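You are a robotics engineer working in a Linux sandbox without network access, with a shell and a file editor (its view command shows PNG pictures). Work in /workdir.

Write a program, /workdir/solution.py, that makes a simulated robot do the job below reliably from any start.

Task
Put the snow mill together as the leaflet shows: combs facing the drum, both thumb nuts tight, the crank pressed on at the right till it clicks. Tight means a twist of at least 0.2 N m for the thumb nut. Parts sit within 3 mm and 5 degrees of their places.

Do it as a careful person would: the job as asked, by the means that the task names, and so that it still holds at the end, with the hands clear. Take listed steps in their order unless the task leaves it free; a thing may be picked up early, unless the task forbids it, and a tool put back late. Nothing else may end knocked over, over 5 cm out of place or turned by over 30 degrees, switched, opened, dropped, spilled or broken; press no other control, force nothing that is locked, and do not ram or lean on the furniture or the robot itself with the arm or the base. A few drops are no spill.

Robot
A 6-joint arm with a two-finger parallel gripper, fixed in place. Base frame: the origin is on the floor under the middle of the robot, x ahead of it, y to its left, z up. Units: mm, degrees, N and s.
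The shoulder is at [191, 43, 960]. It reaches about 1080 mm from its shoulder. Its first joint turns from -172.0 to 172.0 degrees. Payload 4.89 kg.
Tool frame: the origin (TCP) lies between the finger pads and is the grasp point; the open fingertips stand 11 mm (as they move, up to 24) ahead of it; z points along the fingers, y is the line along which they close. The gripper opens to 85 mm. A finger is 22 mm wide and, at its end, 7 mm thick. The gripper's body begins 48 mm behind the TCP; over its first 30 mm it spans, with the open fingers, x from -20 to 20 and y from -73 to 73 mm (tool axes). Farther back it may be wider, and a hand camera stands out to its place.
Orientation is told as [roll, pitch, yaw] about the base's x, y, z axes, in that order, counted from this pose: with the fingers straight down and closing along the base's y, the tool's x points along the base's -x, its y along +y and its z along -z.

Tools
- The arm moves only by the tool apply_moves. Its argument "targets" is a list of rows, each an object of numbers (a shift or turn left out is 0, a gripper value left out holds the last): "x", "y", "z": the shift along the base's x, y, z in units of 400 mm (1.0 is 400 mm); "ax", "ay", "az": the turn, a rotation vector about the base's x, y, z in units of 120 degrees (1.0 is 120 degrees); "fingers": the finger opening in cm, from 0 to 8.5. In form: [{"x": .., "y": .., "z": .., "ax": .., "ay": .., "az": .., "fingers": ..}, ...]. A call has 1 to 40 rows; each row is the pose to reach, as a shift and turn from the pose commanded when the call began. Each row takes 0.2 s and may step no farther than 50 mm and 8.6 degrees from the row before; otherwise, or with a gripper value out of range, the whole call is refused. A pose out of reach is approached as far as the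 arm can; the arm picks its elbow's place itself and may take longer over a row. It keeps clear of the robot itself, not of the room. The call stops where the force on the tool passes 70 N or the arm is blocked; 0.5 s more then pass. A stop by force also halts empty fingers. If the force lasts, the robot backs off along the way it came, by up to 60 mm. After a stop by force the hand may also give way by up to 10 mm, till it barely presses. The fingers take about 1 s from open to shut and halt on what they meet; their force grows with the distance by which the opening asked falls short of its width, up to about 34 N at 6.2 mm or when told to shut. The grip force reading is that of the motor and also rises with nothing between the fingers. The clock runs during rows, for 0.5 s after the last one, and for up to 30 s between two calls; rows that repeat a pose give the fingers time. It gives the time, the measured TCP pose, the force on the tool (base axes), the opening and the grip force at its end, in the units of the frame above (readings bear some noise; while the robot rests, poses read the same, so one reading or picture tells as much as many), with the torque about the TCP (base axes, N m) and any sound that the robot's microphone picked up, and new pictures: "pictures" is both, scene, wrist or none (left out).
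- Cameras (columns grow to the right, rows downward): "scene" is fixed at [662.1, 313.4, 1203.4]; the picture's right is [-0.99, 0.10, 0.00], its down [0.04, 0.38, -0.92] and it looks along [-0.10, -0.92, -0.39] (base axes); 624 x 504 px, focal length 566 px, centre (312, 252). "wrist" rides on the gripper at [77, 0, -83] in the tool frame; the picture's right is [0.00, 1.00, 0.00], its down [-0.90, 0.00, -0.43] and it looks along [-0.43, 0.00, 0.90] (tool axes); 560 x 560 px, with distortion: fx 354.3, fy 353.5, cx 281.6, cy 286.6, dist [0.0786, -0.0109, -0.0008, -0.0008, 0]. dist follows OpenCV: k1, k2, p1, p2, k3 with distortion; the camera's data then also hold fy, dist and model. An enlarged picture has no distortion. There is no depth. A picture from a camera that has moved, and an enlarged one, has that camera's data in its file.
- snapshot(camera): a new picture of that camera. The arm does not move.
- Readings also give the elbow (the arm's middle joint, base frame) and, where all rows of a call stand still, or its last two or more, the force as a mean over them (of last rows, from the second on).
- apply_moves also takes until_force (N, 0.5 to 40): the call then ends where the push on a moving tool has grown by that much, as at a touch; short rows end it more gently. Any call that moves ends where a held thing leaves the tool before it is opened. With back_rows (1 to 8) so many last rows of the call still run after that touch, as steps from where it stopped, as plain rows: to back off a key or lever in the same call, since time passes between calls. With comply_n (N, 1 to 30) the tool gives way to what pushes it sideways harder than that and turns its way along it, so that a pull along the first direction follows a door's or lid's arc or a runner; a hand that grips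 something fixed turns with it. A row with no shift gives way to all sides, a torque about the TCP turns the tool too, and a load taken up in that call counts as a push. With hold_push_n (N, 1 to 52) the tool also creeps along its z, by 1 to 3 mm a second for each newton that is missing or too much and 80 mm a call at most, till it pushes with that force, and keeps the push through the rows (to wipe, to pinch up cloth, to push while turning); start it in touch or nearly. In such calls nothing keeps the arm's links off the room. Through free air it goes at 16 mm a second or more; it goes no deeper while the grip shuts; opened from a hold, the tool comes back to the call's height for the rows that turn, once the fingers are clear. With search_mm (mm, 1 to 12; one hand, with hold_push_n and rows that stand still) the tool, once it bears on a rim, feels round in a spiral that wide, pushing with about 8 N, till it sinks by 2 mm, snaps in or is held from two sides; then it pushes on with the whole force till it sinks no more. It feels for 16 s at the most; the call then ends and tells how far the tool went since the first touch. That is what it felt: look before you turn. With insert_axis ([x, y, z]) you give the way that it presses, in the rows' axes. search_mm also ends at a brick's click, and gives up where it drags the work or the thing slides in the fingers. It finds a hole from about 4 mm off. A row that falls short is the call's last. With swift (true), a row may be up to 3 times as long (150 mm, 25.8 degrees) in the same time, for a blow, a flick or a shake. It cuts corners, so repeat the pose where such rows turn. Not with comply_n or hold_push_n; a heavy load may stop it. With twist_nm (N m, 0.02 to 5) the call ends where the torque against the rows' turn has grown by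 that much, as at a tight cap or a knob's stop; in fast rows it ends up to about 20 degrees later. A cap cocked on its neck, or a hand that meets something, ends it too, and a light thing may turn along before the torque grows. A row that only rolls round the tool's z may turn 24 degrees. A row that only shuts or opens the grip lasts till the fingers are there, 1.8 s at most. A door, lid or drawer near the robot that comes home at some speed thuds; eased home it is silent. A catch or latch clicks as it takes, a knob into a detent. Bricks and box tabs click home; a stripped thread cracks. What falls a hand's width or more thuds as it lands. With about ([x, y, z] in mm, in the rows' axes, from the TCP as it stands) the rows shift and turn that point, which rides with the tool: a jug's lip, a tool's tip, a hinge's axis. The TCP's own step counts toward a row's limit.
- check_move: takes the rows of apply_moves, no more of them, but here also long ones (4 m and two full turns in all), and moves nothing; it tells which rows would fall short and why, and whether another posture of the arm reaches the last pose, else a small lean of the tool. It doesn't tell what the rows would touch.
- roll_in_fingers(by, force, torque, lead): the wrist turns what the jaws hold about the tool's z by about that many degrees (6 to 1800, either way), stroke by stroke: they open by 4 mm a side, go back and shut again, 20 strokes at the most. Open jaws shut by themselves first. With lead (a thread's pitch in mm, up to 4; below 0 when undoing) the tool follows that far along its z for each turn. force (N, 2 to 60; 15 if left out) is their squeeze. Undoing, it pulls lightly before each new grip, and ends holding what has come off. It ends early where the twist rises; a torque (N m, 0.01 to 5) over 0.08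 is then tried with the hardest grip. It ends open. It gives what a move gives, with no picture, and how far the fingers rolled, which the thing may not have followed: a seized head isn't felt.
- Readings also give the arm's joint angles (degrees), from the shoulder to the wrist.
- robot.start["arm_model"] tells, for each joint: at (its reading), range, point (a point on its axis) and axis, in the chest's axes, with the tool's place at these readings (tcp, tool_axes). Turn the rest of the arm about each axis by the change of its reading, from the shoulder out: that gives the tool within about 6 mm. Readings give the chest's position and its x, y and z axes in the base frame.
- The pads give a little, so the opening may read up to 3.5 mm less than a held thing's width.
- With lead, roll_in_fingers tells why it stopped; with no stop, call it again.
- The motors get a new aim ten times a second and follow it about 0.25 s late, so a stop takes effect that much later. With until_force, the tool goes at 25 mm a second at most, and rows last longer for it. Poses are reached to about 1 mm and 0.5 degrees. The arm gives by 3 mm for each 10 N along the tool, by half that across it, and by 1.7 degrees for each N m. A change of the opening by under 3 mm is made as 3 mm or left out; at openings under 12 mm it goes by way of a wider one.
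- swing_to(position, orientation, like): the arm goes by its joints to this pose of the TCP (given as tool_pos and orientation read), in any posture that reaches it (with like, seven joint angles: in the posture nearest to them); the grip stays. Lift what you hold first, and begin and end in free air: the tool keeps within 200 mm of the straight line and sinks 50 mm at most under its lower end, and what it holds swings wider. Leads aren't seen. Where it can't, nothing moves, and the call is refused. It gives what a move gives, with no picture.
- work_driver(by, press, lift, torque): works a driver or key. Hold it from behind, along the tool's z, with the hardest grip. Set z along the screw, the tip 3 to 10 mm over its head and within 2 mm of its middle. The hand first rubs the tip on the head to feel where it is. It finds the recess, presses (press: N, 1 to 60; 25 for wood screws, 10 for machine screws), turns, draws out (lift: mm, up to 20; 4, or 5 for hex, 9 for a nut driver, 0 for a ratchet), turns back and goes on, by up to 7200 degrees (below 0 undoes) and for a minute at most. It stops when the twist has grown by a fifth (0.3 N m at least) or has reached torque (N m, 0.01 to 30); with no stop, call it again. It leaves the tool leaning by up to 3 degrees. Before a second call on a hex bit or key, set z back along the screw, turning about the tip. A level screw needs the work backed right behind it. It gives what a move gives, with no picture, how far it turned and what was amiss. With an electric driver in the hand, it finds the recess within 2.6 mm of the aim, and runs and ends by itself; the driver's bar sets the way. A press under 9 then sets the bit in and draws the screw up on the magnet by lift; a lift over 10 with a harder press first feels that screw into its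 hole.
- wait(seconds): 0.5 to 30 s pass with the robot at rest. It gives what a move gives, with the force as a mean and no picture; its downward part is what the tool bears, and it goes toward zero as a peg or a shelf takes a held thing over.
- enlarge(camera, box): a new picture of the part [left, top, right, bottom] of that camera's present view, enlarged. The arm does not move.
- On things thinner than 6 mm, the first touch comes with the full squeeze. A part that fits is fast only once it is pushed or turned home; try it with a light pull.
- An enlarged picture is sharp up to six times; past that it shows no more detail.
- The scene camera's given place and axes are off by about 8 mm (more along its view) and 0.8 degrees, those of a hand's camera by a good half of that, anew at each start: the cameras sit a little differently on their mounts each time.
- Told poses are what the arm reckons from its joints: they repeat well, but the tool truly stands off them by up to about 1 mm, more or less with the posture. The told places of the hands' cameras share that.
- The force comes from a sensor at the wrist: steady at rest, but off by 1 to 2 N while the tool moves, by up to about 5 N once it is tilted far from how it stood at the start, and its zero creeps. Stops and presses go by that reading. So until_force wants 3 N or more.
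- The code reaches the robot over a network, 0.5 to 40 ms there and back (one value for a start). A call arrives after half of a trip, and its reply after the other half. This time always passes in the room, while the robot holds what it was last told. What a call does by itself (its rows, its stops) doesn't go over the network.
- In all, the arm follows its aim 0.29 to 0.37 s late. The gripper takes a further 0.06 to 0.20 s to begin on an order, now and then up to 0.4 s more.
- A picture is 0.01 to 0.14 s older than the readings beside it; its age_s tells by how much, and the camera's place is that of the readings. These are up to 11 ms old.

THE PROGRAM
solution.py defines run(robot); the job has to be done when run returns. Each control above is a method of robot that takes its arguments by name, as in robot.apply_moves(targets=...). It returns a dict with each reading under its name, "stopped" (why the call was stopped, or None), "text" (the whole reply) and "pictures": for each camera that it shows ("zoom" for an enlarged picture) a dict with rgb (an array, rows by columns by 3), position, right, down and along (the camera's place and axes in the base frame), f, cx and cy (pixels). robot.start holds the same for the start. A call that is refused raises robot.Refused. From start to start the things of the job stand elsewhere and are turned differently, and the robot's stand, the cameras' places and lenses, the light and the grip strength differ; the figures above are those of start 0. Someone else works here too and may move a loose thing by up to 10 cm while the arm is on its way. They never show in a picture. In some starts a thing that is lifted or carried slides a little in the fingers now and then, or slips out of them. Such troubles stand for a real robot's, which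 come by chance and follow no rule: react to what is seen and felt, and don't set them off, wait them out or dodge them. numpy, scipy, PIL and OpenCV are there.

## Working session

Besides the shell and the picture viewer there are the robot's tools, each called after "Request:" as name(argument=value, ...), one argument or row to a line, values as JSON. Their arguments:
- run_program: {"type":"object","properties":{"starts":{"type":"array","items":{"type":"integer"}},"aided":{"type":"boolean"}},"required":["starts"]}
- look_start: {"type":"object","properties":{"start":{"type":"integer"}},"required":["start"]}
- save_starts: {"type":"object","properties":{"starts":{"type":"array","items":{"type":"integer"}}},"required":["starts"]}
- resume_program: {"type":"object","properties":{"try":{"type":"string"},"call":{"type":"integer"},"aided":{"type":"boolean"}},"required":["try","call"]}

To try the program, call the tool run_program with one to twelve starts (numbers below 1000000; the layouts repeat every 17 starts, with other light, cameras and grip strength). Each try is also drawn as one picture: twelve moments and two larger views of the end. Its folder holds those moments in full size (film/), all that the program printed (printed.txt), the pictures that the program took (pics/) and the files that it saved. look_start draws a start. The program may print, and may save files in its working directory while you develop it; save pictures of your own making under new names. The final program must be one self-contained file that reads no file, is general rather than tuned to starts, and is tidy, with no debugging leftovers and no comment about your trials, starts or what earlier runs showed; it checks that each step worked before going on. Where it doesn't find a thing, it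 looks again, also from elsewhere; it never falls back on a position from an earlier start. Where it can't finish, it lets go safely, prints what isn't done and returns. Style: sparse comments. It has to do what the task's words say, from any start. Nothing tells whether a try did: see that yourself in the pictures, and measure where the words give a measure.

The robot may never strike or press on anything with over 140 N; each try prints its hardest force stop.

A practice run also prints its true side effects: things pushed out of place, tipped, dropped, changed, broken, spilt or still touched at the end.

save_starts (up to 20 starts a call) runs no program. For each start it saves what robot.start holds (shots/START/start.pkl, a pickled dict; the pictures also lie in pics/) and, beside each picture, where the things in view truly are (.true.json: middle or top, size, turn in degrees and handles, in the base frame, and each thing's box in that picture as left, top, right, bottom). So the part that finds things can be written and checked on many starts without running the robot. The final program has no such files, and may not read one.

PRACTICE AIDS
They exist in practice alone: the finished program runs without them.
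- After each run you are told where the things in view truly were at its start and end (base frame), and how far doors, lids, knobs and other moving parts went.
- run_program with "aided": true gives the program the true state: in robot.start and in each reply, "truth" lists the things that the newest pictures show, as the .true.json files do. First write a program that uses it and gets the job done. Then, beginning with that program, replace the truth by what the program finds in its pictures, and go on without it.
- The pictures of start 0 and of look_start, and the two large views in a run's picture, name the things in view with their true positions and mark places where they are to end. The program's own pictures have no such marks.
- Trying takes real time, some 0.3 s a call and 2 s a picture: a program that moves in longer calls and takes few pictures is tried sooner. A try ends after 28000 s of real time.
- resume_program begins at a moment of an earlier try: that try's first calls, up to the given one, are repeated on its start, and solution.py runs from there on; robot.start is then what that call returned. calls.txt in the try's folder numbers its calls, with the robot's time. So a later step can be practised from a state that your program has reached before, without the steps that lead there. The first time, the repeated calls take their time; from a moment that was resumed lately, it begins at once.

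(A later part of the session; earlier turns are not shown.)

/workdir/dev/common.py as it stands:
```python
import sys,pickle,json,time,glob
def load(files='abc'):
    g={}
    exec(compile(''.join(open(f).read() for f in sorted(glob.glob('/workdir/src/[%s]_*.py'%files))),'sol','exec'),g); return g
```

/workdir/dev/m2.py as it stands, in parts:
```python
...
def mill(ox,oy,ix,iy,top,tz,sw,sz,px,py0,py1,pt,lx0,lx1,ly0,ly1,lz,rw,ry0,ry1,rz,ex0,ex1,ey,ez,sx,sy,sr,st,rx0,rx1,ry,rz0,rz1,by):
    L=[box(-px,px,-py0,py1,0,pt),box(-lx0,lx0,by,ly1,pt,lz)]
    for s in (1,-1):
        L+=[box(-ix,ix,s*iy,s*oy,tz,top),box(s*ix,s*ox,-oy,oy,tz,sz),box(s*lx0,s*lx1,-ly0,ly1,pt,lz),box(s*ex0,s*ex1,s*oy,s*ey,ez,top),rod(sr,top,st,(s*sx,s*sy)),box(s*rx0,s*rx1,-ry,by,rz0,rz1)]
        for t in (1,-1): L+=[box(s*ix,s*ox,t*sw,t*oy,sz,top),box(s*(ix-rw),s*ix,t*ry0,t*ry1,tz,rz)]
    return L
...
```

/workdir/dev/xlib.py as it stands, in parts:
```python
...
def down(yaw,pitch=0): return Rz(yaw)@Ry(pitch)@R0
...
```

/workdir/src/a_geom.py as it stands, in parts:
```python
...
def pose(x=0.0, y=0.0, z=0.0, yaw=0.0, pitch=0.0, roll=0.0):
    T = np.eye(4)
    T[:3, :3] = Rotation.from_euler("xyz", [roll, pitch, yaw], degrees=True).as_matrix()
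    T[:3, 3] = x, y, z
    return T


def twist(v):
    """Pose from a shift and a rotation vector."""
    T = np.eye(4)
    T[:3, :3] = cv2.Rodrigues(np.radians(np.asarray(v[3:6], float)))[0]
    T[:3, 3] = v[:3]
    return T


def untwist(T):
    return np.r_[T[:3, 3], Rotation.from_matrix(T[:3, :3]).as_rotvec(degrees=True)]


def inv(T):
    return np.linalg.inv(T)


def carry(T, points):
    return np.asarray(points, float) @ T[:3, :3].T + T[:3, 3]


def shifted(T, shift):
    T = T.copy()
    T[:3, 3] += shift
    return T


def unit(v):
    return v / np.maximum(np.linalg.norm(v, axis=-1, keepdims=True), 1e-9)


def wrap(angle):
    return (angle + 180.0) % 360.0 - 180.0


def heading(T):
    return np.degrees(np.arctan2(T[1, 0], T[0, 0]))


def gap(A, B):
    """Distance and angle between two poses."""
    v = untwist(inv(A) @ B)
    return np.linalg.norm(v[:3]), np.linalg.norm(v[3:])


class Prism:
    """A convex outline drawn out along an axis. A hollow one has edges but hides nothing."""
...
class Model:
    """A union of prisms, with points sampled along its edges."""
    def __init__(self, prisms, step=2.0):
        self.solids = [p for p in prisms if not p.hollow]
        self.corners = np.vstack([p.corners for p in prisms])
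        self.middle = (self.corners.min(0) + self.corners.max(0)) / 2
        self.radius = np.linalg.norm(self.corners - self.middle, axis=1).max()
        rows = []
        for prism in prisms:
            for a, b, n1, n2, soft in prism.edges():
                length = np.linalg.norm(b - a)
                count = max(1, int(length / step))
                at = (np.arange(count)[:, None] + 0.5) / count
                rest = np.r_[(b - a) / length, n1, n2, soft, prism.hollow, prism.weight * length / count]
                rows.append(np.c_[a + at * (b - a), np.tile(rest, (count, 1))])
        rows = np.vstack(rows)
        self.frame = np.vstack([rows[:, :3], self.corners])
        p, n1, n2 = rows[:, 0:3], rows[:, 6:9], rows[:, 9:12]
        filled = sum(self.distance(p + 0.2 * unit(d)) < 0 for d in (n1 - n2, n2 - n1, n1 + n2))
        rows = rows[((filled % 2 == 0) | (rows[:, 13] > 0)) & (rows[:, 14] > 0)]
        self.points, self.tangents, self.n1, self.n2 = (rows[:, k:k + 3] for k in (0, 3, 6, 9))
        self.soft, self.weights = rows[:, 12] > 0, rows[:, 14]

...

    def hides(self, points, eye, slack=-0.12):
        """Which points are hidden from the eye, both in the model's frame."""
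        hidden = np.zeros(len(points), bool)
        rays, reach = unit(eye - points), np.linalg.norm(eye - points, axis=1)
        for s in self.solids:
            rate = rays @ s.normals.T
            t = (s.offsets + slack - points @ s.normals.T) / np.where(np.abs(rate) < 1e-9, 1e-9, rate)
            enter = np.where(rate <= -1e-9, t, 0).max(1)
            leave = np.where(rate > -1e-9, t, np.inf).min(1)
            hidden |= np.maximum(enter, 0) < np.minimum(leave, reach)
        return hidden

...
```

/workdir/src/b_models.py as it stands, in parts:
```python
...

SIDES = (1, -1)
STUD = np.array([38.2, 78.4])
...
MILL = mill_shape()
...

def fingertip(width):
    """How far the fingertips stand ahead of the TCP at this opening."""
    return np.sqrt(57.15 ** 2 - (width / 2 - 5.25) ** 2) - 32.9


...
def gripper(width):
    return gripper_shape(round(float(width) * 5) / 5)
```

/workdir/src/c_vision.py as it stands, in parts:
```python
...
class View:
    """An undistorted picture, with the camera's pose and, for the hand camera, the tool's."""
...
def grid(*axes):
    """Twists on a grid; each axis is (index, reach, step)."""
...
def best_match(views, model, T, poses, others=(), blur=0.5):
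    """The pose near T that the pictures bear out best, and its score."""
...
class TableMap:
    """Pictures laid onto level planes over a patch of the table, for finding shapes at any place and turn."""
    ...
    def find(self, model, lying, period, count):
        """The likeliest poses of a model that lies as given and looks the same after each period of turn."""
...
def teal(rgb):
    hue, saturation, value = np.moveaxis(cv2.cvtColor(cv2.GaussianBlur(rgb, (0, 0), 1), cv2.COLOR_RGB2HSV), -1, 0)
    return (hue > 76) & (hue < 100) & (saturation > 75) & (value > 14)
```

```bash
cd /workdir; df -h . | tail -1; cat runs/007_start15/pics/003_zoom.json; echo; head -8 runs/007_start15/calls.txt | cut -c1-250
cat > src/d_arm.py <<'E'


# ---------------------------------------------------------------- the arm

DOWN = pose(pitch=180)
MOUNT = pose(77, 0, -83, pitch=-25.5) @ pose(yaw=90)
OPEN = 85.0


class Failed(Exception):
    """A step did not work out."""


class Kinematics:
    """Closed-form reach of the arm with its elbow up and its wrist down."""

    def __init__(self, start):
        model = start["arm_model"]
        live = [k for k, (low, high) in enumerate(model["range"]) if high > low]
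        points, axes = (np.array(model[key])[live] for key in ("point", "axis"))
        self.foot = points[0] + start["chest position"]
        self.offsets = (points - points[0]) @ axes[1]
        flat = points - self.offsets[:, None] * axes[1]
        self.upper, self.fore = np.linalg.norm(np.diff(flat[1:4], axis=0), axis=1)
        self.wrist = (points[4] - points[5]) @ axes[4]
        self.hand = (model["tcp"] - points[4]) @ axes[5]

    def solve(self, T):
        """The wrist's roll, the tool's heading as the joints count it, the reach left, and balls around the links."""
        x, z = T[:3, 0], T[:3, 2]
        knuckle = T[:3, 3] - self.hand * z
        w = knuckle - self.foot
        swing = np.arctan2(w[1], w[0]) - np.arcsin(min(1.0, self.offsets[4] / np.hypot(w[0], w[1])))
        across = np.array([-np.sin(swing), np.cos(swing), 0])
        inward = unit(cross(across, z))
        roll = np.degrees(np.arctan2(cross(inward, x) @ z, inward @ x))
        wrist = knuckle + self.wrist * inward
        span = wrist - self.foot - self.offsets[4] * across
        length = np.linalg.norm(span)
        along = min(self.upper, (length ** 2 + self.upper ** 2 - self.fore ** 2) / (2 * length))
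        elbow = (along * span + np.sqrt(self.upper ** 2 - along ** 2) * cross(span, across)) / length
        joints = [self.foot + elbow, self.foot + span, self.foot + span - 25 * across, wrist,
                  wrist + 25 * inward, knuckle, knuckle - 25 * z, knuckle + 100 * z]
        balls = np.vstack([np.linspace(a, b, 9) for a, b in zip(joints, joints[1:])])
        return roll, np.degrees(swing) - roll, self.upper + self.fore - length, balls

    def reaches(self, T, spare=2.0):
        roll, _, left, _ = self.solve(T)
        return abs(roll) < 170 and left > spare

    def drawn_in(self, T):
        """The pose moved toward the base as far as the arm needs."""
        for _ in range(8):
            left = self.solve(T)[2]
            if left > 1.5:
                break
            T = shifted(T, unit((self.foot - T[:3, 3]) * [1, 1, 0]) * (2.5 - left))
        return T

    def split(self, T):
        """A pose as position, lean and heading, which blend without passing the wrist's stop."""
        axis = cross(T[:3, 2], [0, 0, 1])
        lean = unit(axis) * np.degrees(np.arctan2(np.linalg.norm(axis), -T[2, 2]))
        counted = self.solve(T)[1]
        return np.r_[T[:3, 3], lean, counted + wrap(heading(twist(np.r_[0, 0, 0, -lean]) @ T @ DOWN) - counted)]

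    def line(self, A, B, step=40.0, turn=7.0):
        """Poses after A on the way to B."""
        a, b = self.split(A), self.split(B)
        count = max(1, int(np.ceil(max(np.linalg.norm((b - a)[:3]) / step, np.linalg.norm((b - a)[3:]) / turn))))
        return [twist(v[:6]) @ pose(yaw=v[6]) @ DOWN for v in np.linspace(a, b, count + 1)[1:]]


class Arm:
    """The robot's controls in terms of poses."""

    def __init__(self, robot):
        self.robot, self.kin, self.mount = robot, Kinematics(robot.start), MOUNT
        self.note(robot.start)

    def note(self, reply):
        roll, pitch, yaw = reply["orientation"]
        self.tool = pose(*reply["tool_pos"], yaw, pitch, roll) @ DOWN
        self.reply, self.width, self.force = reply, reply["width"], np.array(reply["force"])
        return reply

    def rows(self, poses):
        steps = [np.r_[(T[:3, 3] - self.tool[:3, 3]) / 400, untwist(T @ inv(self.tool))[3:] / 120] for T in poses]
        return [dict(zip(("x", "y", "z", "ax", "ay", "az"), map(float, step))) for step in steps]

    def can_pass(self, poses):
        """Asks the robot whether it can go through these poses, in turn."""
        path, last = [], self.tool
        for T in poses:
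            path += self.kin.line(last, T, 400, 80)
            last = T
        try:
            reply = self.robot.check_move(targets=self.rows(path))
        except self.robot.Refused:
            return False
        print("CHECK", reply)
        return True

    def follow(self, poses, step=40.0, **options):
        """Moves through the poses. Tells whether it went all the way."""
        path, last = [], self.tool
        for T in poses:
            path += self.kin.line(last, T, step, min(7.0, step))
            last = T
        while path:
            now, path = path[:40], path[40:]
            if self.note(self.robot.apply_moves(targets=self.rows(now), **options))["stopped"]:
                return False
            if gap(self.tool, now[-1])[0] > 8:
                return False
            if path:
                path[:1] = self.kin.line(self.tool, path[0], 45, 7.5)
        return True

    def go(self, *poses, step=40.0):
        if not self.follow(poses, step):
            raise Failed("the arm stopped short: " + str(self.reply["stopped"] or "out of reach"))

    def feel(self, T, force=6.0, step=1.5):
        """Moves till something pushes back. Tells whether it arrived."""
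        return self.follow([T], step, until_force=force)

    def settle(self, T, within=0.25):
        """Works off the play of the joints."""
        for _ in range(4):
            distance, angle = gap(self.tool, T)
            if distance < within and angle < within:
                return
            self.go(T)

    def grip(self, width):
        self.note(self.robot.apply_moves(targets=[{"fingers": float(np.clip(width, 0, OPEN)) / 10}] * 2))

    def rest(self, seconds=0.5):
        self.force = np.array(self.note(self.robot.wait(seconds=seconds))["mean force"])

    def picture(self, points=None):
        """An enlarged picture of these points, or of all that the hand camera sees."""
        optics = self.robot.start["pictures"]["wrist"]
        size = np.array(optics["rgb"].shape[1::-1])
        corner, side = np.zeros(2), size.min()
        if points is not None:
            local = carry(inv(self.tool @ self.mount), points)
            pixels = local[:, :2] / np.maximum(local[:, 2:], 20) * optics["f"] + [optics["cx"], optics["cy"]]
            low, high = np.clip(pixels.min(0), 0, size), np.clip(pixels.max(0), 0, size)
            side = np.clip((high - low).max() * 1.08 + 12, size.min() / 6, size.min())
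            corner = np.clip((low + high - side) / 2, 0, size - side)
        box = [int(v) for v in (*corner, *(corner + side))]
        picture = self.robot.enlarge(camera="wrist", box=box)["pictures"]["zoom"]
        return View(picture, self.tool @ self.mount, self.tool, self.width)
E
python - <<'E'
import re
s=open('/workdir/src/a_geom.py').read()
s=s.replace('''def wrap(angle):''','''def cross(a, b):
    return np.array([a[1] * b[2] - a[2] * b[1], a[2] * b[0] - a[0] * b[2], a[0] * b[1] - a[1] * b[0]])


def wrap(angle):''')
s=s.replace('''        self.middle = (self.corners.min(0) + self.corners.max(0)) / 2
''','''        self.low, self.high = self.corners.min(0), self.corners.max(0)
        self.middle = (self.low + self.high) / 2
''')
s=s.replace('''    def hides(self''','''    def nearness(self, points, limit):
        """How near the points come, told up to the limit."""
        points = points[np.all((points > self.low - limit) & (points < self.high + limit), axis=1)]
        return min(limit, self.distance(points).min()) if len(points) else limit

    def hides(self''')
s+='''

def clearance(a, A, b, B, limit):
    """The room between two placed models, told up to the limit."""
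    if np.linalg.norm(carry(A, a.middle) - carry(B, b.middle)) > a.radius + b.radius + limit:
        return limit
    T = inv(B) @ A
    return a.nearness(carry(inv(T), b.frame), b.nearness(carry(T, a.frame), limit))
'''
open('/workdir/src/a_geom.py','w').write(s)
E
cd dev; cat > t3.py <<'E'
from common import *
globals().update(load('abcd'))
np.set_printoptions(suppress=True,linewidth=170,precision=2)
print(MOUNT, DOWN)
d=pickle.load(open('/workdir/shots/15/start.pkl','rb')); k=Kinematics(d); print(vars(k))
for p in pickle.load(open('s6.pkl','rb'))[::6]:
    o=p['orientation']; T=pose(*p['tool_pos'],o[2],o[1],o[0])@DOWN; r=k.solve(T); print(p['joints'],np.array(r[:3]),k.split(T),gap(k.line(T,T)[0],T))
T=pose(*d['tool_pos'])@DOWN; print(k.solve(T)[3][[0,8]],d['elbow'])
t=time.time()
for i in range(100): k.solve(T)
print(time.time()-t)
g=gripper(30); print(len(g.frame),len(MILL.frame)); t=time.time()
for i in range(100): c=clearance(g,pose(46,0,110)@DOWN@pose(yaw=90),MILL,np.eye(4),15)
print(c,time.time()-t)
E
python t3.py
```

```text
/dev/vda        252G  1.6G   80G   2% /
{"position": [289.7, -534.6, 985.4], "right": [0.7077, 0.7065, -0.0002], "down": [0.638, -0.6389, 0.4297], "along": [0.3035, -0.3042, -0.903], "f": 450.1, "cx": 282.0, "cy": 239.6, "age_s": 0.036}
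1 3.5 s apply_moves
2 4.8 s wait
3 4.8 s enlarge
4 6.7 s apply_moves
5 7.9 s wait
6 8.0 s enlarge
7 9.4 s apply_moves
8 10.6 s wait
[[  0.    -0.9   -0.43  77.  ]
 [  1.     0.     0.     0.  ]
 [  0.    -0.43   0.9  -83.  ]
 [  0.     0.     0.     1.  ]] [[-1.  0.  0.  0.]
 [ 0.  1.  0.  0.]
 [-0.  0. -1.  0.]
 [ 0.  0.  0.  1.]]
{'foot': array([ 59.9,   0. , 960. ]), 'offsets': array([  0.  , 137.96,   7.01,   6.97, 134.02, 133.98]), 'upper': np.float64(425.0138414113979), 'fore': np.float64(392.0444975920045), 'wrist': np.float64(100.02092000000002), 'hand': np.float64(242.01112)}
[-69.1, 45.2, 0.0, 48.9, 70.7, 100.2, -22.1] [-22.06 -47.02  73.05] [ 391.4  -611.5   972.7    18.     18.06   -0.    -44.9 ] (np.float64(8.987733679556355e-14), np.float64(8.80151289528219e-15))
[-77.3, 15.9, 0.0, 94.6, 114.6, 87.5, -32.3] [-32.3  -44.99 262.41] [ 333.3  -553.9   997.5    -3.39   -3.4     0.    -44.9 ] (np.float64(1.1368683772161603e-13), np.float64(1.4008894111763359e-14))
[-52.1, 40.2, 0.0, 91.9, 159.9, 101.3, 20.1] [ 20.1  -72.13 248.23] [ 598.4  -549.7   859.4   -28.92   -7.59    0.    -74.95] (np.float64(5.684341886080802e-14), np.float64(1.3363792134880742e-14))
[-81.7, 47.3, 0.0, 72.5, 140.5, 67.7, -45.5] [-45.46 -36.19 157.78] [ 403.3  -783.8   879.8   -16.13  -25.42    0.    -32.05] (np.float64(2.3437142008433856e-13), np.float64(1.411094789006628e-14))
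[-62.2, 26.1, 0.0, 118.1, 174.0, 86.6, -6.5] [ -6.44 -55.79 395.74] [ 481.7  -482.4   864.    -24.7   -17.04    0.    -54.88] (np.float64(1.1368683772161603e-13), np.float64(1.670850607522355e-14))
[-74.8, 34.8, 0.0, 83.4, 100.9, 65.0, -126.8] [-126.79   51.98  206.97] [ 450.2  -534.7   884.2    22.23  -20.3     0.     48.12] (np.float64(1.2710574864626038e-13), np.float64(1.4715842740406535e-14))
[-56.6, 26.4, 0.0, 93.4, 90.4, 96.6, 168.9] [ 168.83 -225.48  256.57] [ 422.3  -357.4   887.2    20.68   21.87   -0.   -223.75] (np.float64(1.1053450909133776e-13), np.float64(6.284818299303704e-14))
[-48.8, 12.7, 0.0, 129.5, 147.4, 119.8, 79.8] [  79.83 -128.64  467.35] [ 367.9  -331.1   864.2   -23.13   19.41    0.   -130.  ] (np.float64(1.2710574864626038e-13), np.float64(2.4386311905748636e-15))
[[  25.72   29.58 1382.6 ]
 [ 311.96 -218.18 1280.71]] [30.1, 35.0, 1383.0]
0.010475397109985352
2356 4104
7.037834351714011 0.1756739616394043
```

```bash
cd /workdir; python - <<'E'
s=open('/workdir/src/b_models.py').read()
s=s.replace('''

def fingertip(width):''','''LEAFLET = Model([Prism([(0, 0), (164.5, 262.5), (165.5, 262), (1, -0.5)], -209.5, 209.5, 0)], 6.0)


def fingertip(width):''')
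open('/workdir/src/b_models.py','w').write(s)
E
cat > src/e_bench.py <<'E'


# ---------------------------------------------------------------- the bench

class Bench:
    """What stands where, and how to move and look around without touching it."""

    def __init__(self, robot):
        self.robot, self.arm = robot, Arm(robot)
        self.kin = self.arm.kin
        self.mill = self.leaflet = self.held = self.hold = None
        self.parts = []

    def things(self, without=()):
        fixed = [(MILL, self.mill), (LEAFLET, self.leaflet)]
        loose = [(p.kind.model, p.pose) for p in self.parts if p is not self.held and p not in without]
        return [(model, T) for model, T in fixed + loose if T is not None]

    def load(self):
        return [(self.held.kind.model, self.hold)] if self.held else []

    def room(self, tool, width, things, load=(), limit=12.0):
        """The least room around the hand, its load and the arm's links."""
        balls, least = self.kin.solve(tool)[3], limit
        for model, T in [(gripper(width), tool)] + [(model, tool @ hold) for model, hold in load]:
            least = min(least, carry(T, model.corners)[:, 2].min() - self.mill[2, 3])
            for other, O in things:
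                least = clearance(model, T, other, O, least)
        for other, O in things:
            least = other.nearness(carry(inv(O), balls), least + 50) - 50
        return min(least, balls[:, 2].min() - self.mill[2, 3] - 50)

    def route(self, goal):
        """A way to the goal, straight or over the top, that keeps well clear of everything."""
        start, things, load = self.arm.tool, self.things(), self.load()
        ends = [self.room(T, self.arm.width, things, load) for T in (start, goal)]
        best, most = None, 1.0
        for rise in (None, 0, 40, 80, 130, 190, 260):
            top = max(start[2, 3], goal[2, 3]) + (rise or 0)
            stops = [start, goal] if rise is None else [
                start, *(shifted(T, [0, 0, top - T[2, 3]]) for T in (start, goal)), goal]
            path, spare = [], 12.0
            for A, B in zip(stops, stops[1:]):
                leg = [self.kin.drawn_in(T) for T in self.kin.line(A, B, 13, 5)]
                for T in leg:
                    room = self.room(T, self.arm.width, things, load)
                    snug = any(room > end - 1 and np.hypot(*(T - E)[:2, 3]) < 15 and gap(T, E)[1] < 3
                               for end, E in zip(ends, (start, goal)))
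                    spare = min(spare, 12.0 if snug else room, 12.0 if self.kin.reaches(T, 0) else 0)
                    if spare <= most:
                        break
                path += leg[:-1][2::3] + leg[-1:] if gap(A, B)[0] + gap(A, B)[1] > 0.5 else []
            if spare > most:
                best, most = path + [goal] * (not path), spare
            if most > 11.9:
                break
        return best

    def travel(self, goal):
        path = self.route(goal)
        if path is None:
            raise Failed("no clear way for the hand")
        self.arm.go(*path, step=44)

    def outlooks(self, point, distance, slant=0.0):
        """Tool poses from which the hand camera sees this point, the best first."""
        now, options = self.kin.split(self.arm.tool), []
        for lean, yaw, share in itertools.product((25.5, 13, 0, -15), range(0, 360, 15), (1.0, 0.8)):
            turned = pose(yaw=yaw, pitch=lean) @ DOWN
            T = shifted(turned, point - carry(turned @ self.arm.mount, [0, 0, distance * share]))
            if self.kin.reaches(T, 6) and np.hypot(*(T[:3, 3] - self.kin.foot)[:2]) > 430:
                cost = abs(25.5 - lean - slant) * 6 + abs(self.kin.split(T)[6] - now[6]) * 0.3 + (1 - share) * 400
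                options.append((cost, T))
        things = self.things()
        for _, T in sorted(options, key=lambda o: o[0]):
            if self.room(T, self.arm.width, things, self.load(), 25) >= 25:
                yield T

    def look_at(self, point, reach, distance, slant=0.0):
        """A picture of the table within reach of a point, or None if the arm cannot get one."""
        for T in itertools.islice(self.outlooks(point, distance, slant), 4):
            try:
                self.travel(T)
            except Failed:
                continue
            return self.picture(point + reach * np.array([[1, 0, 0], [-1, 0, 0], [0, 1, 0], [0, -1, 0]])
                                @ pose(yaw=heading(T))[:3, :3].T)
        return None

    def picture(self, points=None):
        self.arm.rest()
        return self.arm.picture(points)

    def scene(self):
        picture = self.robot.snapshot(camera="scene")["pictures"]["scene"]
        camera = pose(*picture["position"])
        camera[:3, :3] = np.c_[picture["right"], picture["down"], picture["along"]]
        return View(picture, camera)

    def spot_mill(self, view):
        """The mill's rough pose from the teal patches of a picture, or None."""
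        patches = cv2.morphologyEx(np.uint8(teal(view.rgb)), cv2.MORPH_OPEN, np.ones((5, 5)))
        _, _, stats, centres = cv2.connectedComponentsWithStats(patches)
        spots, found = [], [(0.45, None)]
        for area, centre in zip(stats[1:, 4], centres[1:]):
            ray = view.camera[:3, :3] @ np.r_[(centre - view.centre) / view.f, 1]
            depth = (TABLE + 65 - view.camera[2, 3]) / min(ray[2], -1e-3)
            spot = view.camera[:3, 3] + depth * ray
            if np.hypot(*spot[:2]) < 1150:
                spots.append((area * depth ** 2, *spot[:2]))
        for _, x, y in sorted(spots, reverse=True)[:2]:
            plan = TableMap([view], pose(x, y, TABLE), (-150, 150), (-150, 150))
            for T, flip in itertools.product(plan.find(MILL, np.eye(4), 180, 4), (0, 180)):
                T = T @ pose(yaw=flip)
                T = best_match([view], MILL, T, T @ grid((0, 6, 2), (1, 6, 2), (2, 8, 4), (5, 3, 1.5)), blur=1.5)[0]
                found.append(refine([view], MILL, T, [5, 5, 5, 0.1, 0.1, 3], reaches=(3, 2, 1))[::-1])
        return max(found, key=lambda f: f[0])[1]

    def spot_leaflet(self, views):
        T = self.mill @ pose(0, 185)
        T = best_match(views, LEAFLET, T, T @ grid((0, 180, 9), (1, 90, 6), (5, 12, 2)), [(MILL, self.mill)], 3)[0]
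        self.leaflet, support = refine(views, LEAFLET, T, [8, 8, 1, 0.3, 0.1, 2], [(MILL, self.mill)], (12, 8, 4, 2))
        print("LEAFLET", support, untwist(inv(self.mill) @ self.leaflet))

    def find_mill(self):
        scene = self.scene()
        self.mill = self.spot_mill(scene)
        print("ROUGH", untwist(self.mill))
        self.spot_leaflet([scene])
        view = self.look_at(carry(self.mill, [0, 0, 60]), 230, 330)
        self.mill = self.spot_mill(view)
        print("ABOVE", untwist(self.mill))
        return view

    def calibrate(self):
        """Finds the mill's pose and the hand camera's true seat together, from several sides."""
        arm, views, pads = self.arm, [], []
        facing = self.kin.solve(shifted(DOWN, self.mill[:3, 3]))
        outline = carry(self.mill, list(itertools.product((-55, 55), (-75, 75), (70, 135))))
        for roll, height in ((150, 175), (100, 250), (45, 175), (-45, 175), (-80, 250), (-135, 175)):
            T = shifted(pose(yaw=sum(facing[:2]) - roll) @ DOWN, carry(self.mill, [0, 0, height]))
            self.travel(self.kin.drawn_in(shifted(T, unit(self.kin.foot - T[:3, 3]) * [4, 4, 0])))
            views.append(self.picture(outline))
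        self.travel(self.kin.drawn_in(shifted(arm.tool, self.mill[:3, :3] @ [0, -170, 20])))
        for width in (24, 50, OPEN):
            arm.grip(width)
            pads.append(self.picture(carry(arm.tool, list(itertools.product((-14, 14), (-width / 2 - 12, width / 2 + 12),
                                                                              (-22, 26))))))
        self.calibration_views = views, pads
E
cat > src/z_run.py <<'E'


def run(robot):
    b = Bench(robot)
    b.find_mill()
    b.calibrate()
    for x, y in ((0, -170), (-260, -170), (-260, 60), (0, 70), (240, 60), (240, -170)):
        print("SURVEY", x, y, b.look_at(carry(b.mill, [x, y, 10]), 190, 340) is not None, b.arm.reply["joint angles"])
    b.arm.can_pass([shifted(b.arm.tool, [-200, 300, -150]), shifted(b.arm.tool, [900, -900, 0])])
E
sed -i 's/^SIDES = (1, -1)/TABLE = 740.0\nSIDES = (1, -1)/' src/b_models.py
cat > dev/hooks.py <<'E'


# ---- dev hooks
import pickle as _pickle, time as _time, traceback as _tb
np.set_printoptions(suppress=True, linewidth=200, precision=2)
_LOG = {"views": [], "fits": [], "notes": []}
_View = View.__init__
def _init(self, picture, camera, tool=None, width=None):
    _View(self, picture, camera, tool, width)
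    self.id = len(_LOG["views"])
    _LOG["views"].append(dict(jpg=cv2.imencode(".png", self.rgb)[1], f=picture["f"], cx=picture["cx"], cy=picture["cy"], camera=camera, tool=tool, width=width))
View.__init__ = _init
_refine = refine
def refine(views, model, T, *a, **k):
    out = _refine(views, model, T, *a, **k)
    name = next((n for n, v in globals().items() if v is model), None)
    _LOG["fits"].append(([(v.id, v.camera) for v in views], name, T, out[0], out[1]))
    return out
_run = run
def run(robot):
    t = _time.process_time()
    try:
        _run(robot)
    finally:
        print("cpu", round(_time.process_time() - t))
        _pickle.dump(_LOG, open("log.pkl", "wb"))
E
cat > build.sh <<'E'
#!/bin/bash
cd /workdir
cat src/[a-z]_*.py > /tmp/sol.py
if [ "$1" != final ]; then cat dev/hooks.py $1 >> /tmp/sol.py; fi
python -m py_compile /tmp/sol.py && cp /tmp/sol.py solution.py && wc -l solution.py
E
chmod +x build.sh; ./build.sh
```

```text
844 solution.py
```

Request:
run_program(
  starts=[4,1],
)

```text
start 4: the program ran to its end; ended at 67 s after 52 calls; force stops 0; side effects: none; picture: runs/008_start4/film.png
truly, at the start (base frame, mm): snow screen middle [620.0, -494.0, 751.0], turned -127.0 degrees; snow drawer middle [736.0, -612.0, 766.0], turned -147.0 degrees; brass bearing middle [590.0, -335.0, 748.0], turned -126.0 degrees; bearing keeper middle [573.0, -569.0, 750.0], turned 144.0 degrees; steel comb middle [424.0, -531.0, 770.0], turned -132.0 degrees; brass bearing middle [666.0, -354.0, 748.0], turned -98.0 degrees; bearing keeper middle [842.0, -485.0, 750.0], turned 52.0 degrees; steel comb middle [346.0, -612.0, 770.0], turned -135.0 degrees; toothed drum middle [218.0, -720.0, 773.0], turned 129.0 degrees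; mill hopper middle [435.0, -913.0, 765.0], turned -50.0 degrees; hopper lid middle [289.0, -837.0, 756.0], turned 44.0 degrees; thumb nut middle [512.0, -513.0, 749.0], turned -29.0 degrees; thumb nut middle [426.0, -590.0, 749.0], turned 43.0 degrees; mill crank middle [375.0, -756.0, 751.0], turned -130.0 degrees
truly, at the end (base frame, mm): snow screen middle [620.0, -494.0, 751.0], turned -127.0 degrees; snow drawer middle [736.0, -612.0, 766.0], turned -147.0 degrees; brass bearing middle [590.0, -335.0, 748.0], turned -126.0 degrees; bearing keeper middle [573.0, -569.0, 750.0], turned 144.0 degrees; steel comb middle [424.0, -531.0, 770.0], turned -132.0 degrees; brass bearing middle [666.0, -354.0, 748.0], turned -98.0 degrees; bearing keeper middle [842.0, -485.0, 750.0], turned 52.0 degrees; steel comb middle [346.0, -612.0, 770.0], turned -135.0 degrees; toothed drum middle [218.0, -720.0, 773.0], turned 129.0 degrees; mill hopper middle [435.0, -913.0, 765.0], turned -50.0 degrees; hopper lid middle [289.0, -837.0, 756.0], turned 44.0 degrees; thumb nut middle [512.0, -513.0, 749.0], turned -29.0 degrees; thumb nut middle [426.0, -590.0, 749.0], turned 43.0 degrees; mill crank middle [375.0, -756.0, 751.0], turned -130.0 degrees; drum rest middle [224.0, -714.0, 757.0], turned -141.0 degrees
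ROUGH [ 558.16 -685.27  729.29   -0.08    0.06 -134.56]
LEAFLET 0.9175818779036008 [-34.71 170.63  -3.34   0.66  -0.42   1.03]
ABOVE [ 553.8  -682.41  744.31    0.08   -0.1  -134.84]
SURVEY 0 -170 True [-59.4, 19.2, 0.0, 99.6, 137.3, 108.1, -137.0]
SURVEY -260 -170 True [-34.6, 23.5, 0.0, 90.8, 123.6, 114.0, -111.7]
SURVEY -260 60 True [-37.3, 57.2, 0.0, 33.3, 100.9, 113.5, -114.5]
SURVEY 0 70 True [-55.1, 52.4, 0.0, 43.9, 113.4, 109.1, -133.2]
SURVEY 240 60 True [-71.1, 59.4, 0.0, 31.7, 112.7, 103.8, -148.8]
SURVEY 240 -170 True [-80.4, 26.5, 0.0, 90.1, 140.0, 100.2, -157.6]
CHECK {'stopped': None, 'text': 'would fall short: row 3, 4, 5, 6, 7, 8, 9, 10 (row 3: joint 6 at its end (1 is at the shoulder); short by 37.0 mm and 134.0 degrees; no clear posture reaches the last pose from here)', 'would fall short': 'row 3, 4, 5, 6, 7, 8, 9, 10 (row 3: joint 6 at its end (1 is at the shoulder); short by 37.0 mm and 134.0 degrees; no clear posture reaches the last pose from here)', 'pictures': {}}
cpu 3

start 1: the program ran to its end; ended at 67 s after 52 calls; force stops 0; side effects: none; picture: runs/008_start1/film.png
truly, at the start (base frame, mm): snow screen middle [353.0, -430.0, 751.0], turned 109.0 degrees; snow drawer middle [492.0, -709.0, 766.0], turned 38.0 degrees; brass bearing middle [490.0, -468.0, 748.0], turned 45.0 degrees; bearing keeper middle [564.0, -632.0, 750.0], turned -43.0 degrees; steel comb middle [239.0, -531.0, 770.0], turned -124.0 degrees; brass bearing middle [256.0, -703.0, 748.0], turned -77.0 degrees; bearing keeper middle [588.0, -495.0, 750.0], turned 91.0 degrees; steel comb middle [154.0, -601.0, 770.0], turned -131.0 degrees; toothed drum middle [27.0, -672.0, 773.0], turned 128.0 degrees; mill hopper middle [269.0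, -848.0, 765.0], turned -50.0 degrees; hopper lid middle [84.0, -767.0, 756.0], turned 151.0 degrees; thumb nut middle [453.0, -577.0, 749.0], turned -179.0 degrees; thumb nut middle [419.0, -517.0, 749.0], turned 113.0 degrees; mill crank middle [165.0, -684.0, 751.0], turned -137.0 degrees; drum rest middle [33.0, -666.0, 757.0], turned -142.0 degrees
truly, at the end (base frame, mm): snow screen middle [353.0, -430.0, 751.0], turned 109.0 degrees; snow drawer middle [492.0, -709.0, 766.0], turned 38.0 degrees; brass bearing middle [490.0, -468.0, 748.0], turned 45.0 degrees; bearing keeper middle [564.0, -632.0, 750.0], turned -43.0 degrees; steel comb middle [239.0, -531.0, 770.0], turned -124.0 degrees; brass bearing middle [256.0, -703.0, 748.0], turned -77.0 degrees; bearing keeper middle [588.0, -495.0, 750.0], turned 91.0 degrees; steel comb middle [154.0, -601.0, 770.0], turned -131.0 degrees; toothed drum middle [27.0, -672.0, 773.0], turned 128.0 degrees; mill hopper middle [269.0, -848.0, 765.0], turned -50.0 degrees; hopper lid middle [84.0, -767.0, 756.0], turned 151.0 degrees; thumb nut middle [453.0, -577.0, 749.0], turned -179.0 degrees; thumb nut middle [419.0, -517.0, 749.0], turned 113.0 degrees; mill crank middle [165.0, -684.0, 751.0], turned -137.0 degrees; drum rest middle [33.0, -666.0, 757.0], turned -142.0 degrees
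ROUGH [ 379.73 -666.88  745.43   -0.03   -0.02   47.91]
LEAFLET 0.42097956766405104 [181.03 280.26  -1.83   1.35  -1.15  -1.01]
ABOVE [ 377.68 -646.69  737.33    0.07    0.01 -134.9 ]
SURVEY 0 -170 True [-72.9, 6.0, 0.0, 117.3, 141.1, 108.4, -135.9]
SURVEY -260 -170 True [-41.9, 6.1, 0.0, 113.6, 125.1, 114.8, -103.2]
SURVEY -260 60 True [-42.8, 34.2, 0.0, 74.3, 114.9, 115.0, -104.1]
SURVEY 0 70 True [-63.5, 35.3, 0.0, 74.8, 125.0, 111.0, -126.3]
SURVEY 240 60 True [-80.5, 44.7, 0.0, 60.0, 125.0, 105.8, -143.3]
SURVEY 240 -170 True [-93.6, 19.6, 0.0, 101.2, 143.8, 101.2, -156.1]
CHECK {'stopped': None, 'text': 'would fall short: row 3, 4, 5, 6, 7, 8, 9, 10 (row 3: joint 6 at its end (1 is at the shoulder); short by 39.0 mm and 138.0 degrees; no clear posture reaches the last pose from here)', 'would fall short': 'row 3, 4, 5, 6, 7, 8, 9, 10 (row 3: joint 6 at its end (1 is at the shoulder); short by 39.0 mm and 138.0 degrees; no clear posture reaches the last pose from here)', 'pictures': {}}
cpu 3
```

```bash
cd /workdir; python - <<'E'
s=open('src/e_bench.py').read()
s=s.replace('''                found.append(refine([view], MILL, T, [5, 5, 5, 0.1, 0.1, 3], reaches=(3, 2, 1))[::-1])
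''','''                T, support = refine([view], MILL, T, [5, 5, 5, 0.1, 0.1, 3], reaches=(3, 2, 1))
                facing = T[:2, 1] @ T[:2, 3] > 0
                found.append((support + 0.08 * facing, T))
''')
s=s.replace('''        print("ABOVE", untwist(self.mill))
''','''        print("ABOVE", untwist(self.mill))
        self.spot_leaflet([scene, view])
''')
open('src/e_bench.py','w').write(s)
s=open('src/z_run.py').read()
s=s[:s.index('    b.arm.can_pass')].replace(', b.arm.reply["joint angles"]','').replace('print("SURVEY", x, y, b.look_at(carry(b.mill, [x, y, 10]), 190, 340) is not None)','b.look_at(carry(b.mill, [x, y, 10]), 190, 340)')
open('src/z_run.py','w').write(s)
E
./build.sh
```

```text
846 solution.py
```

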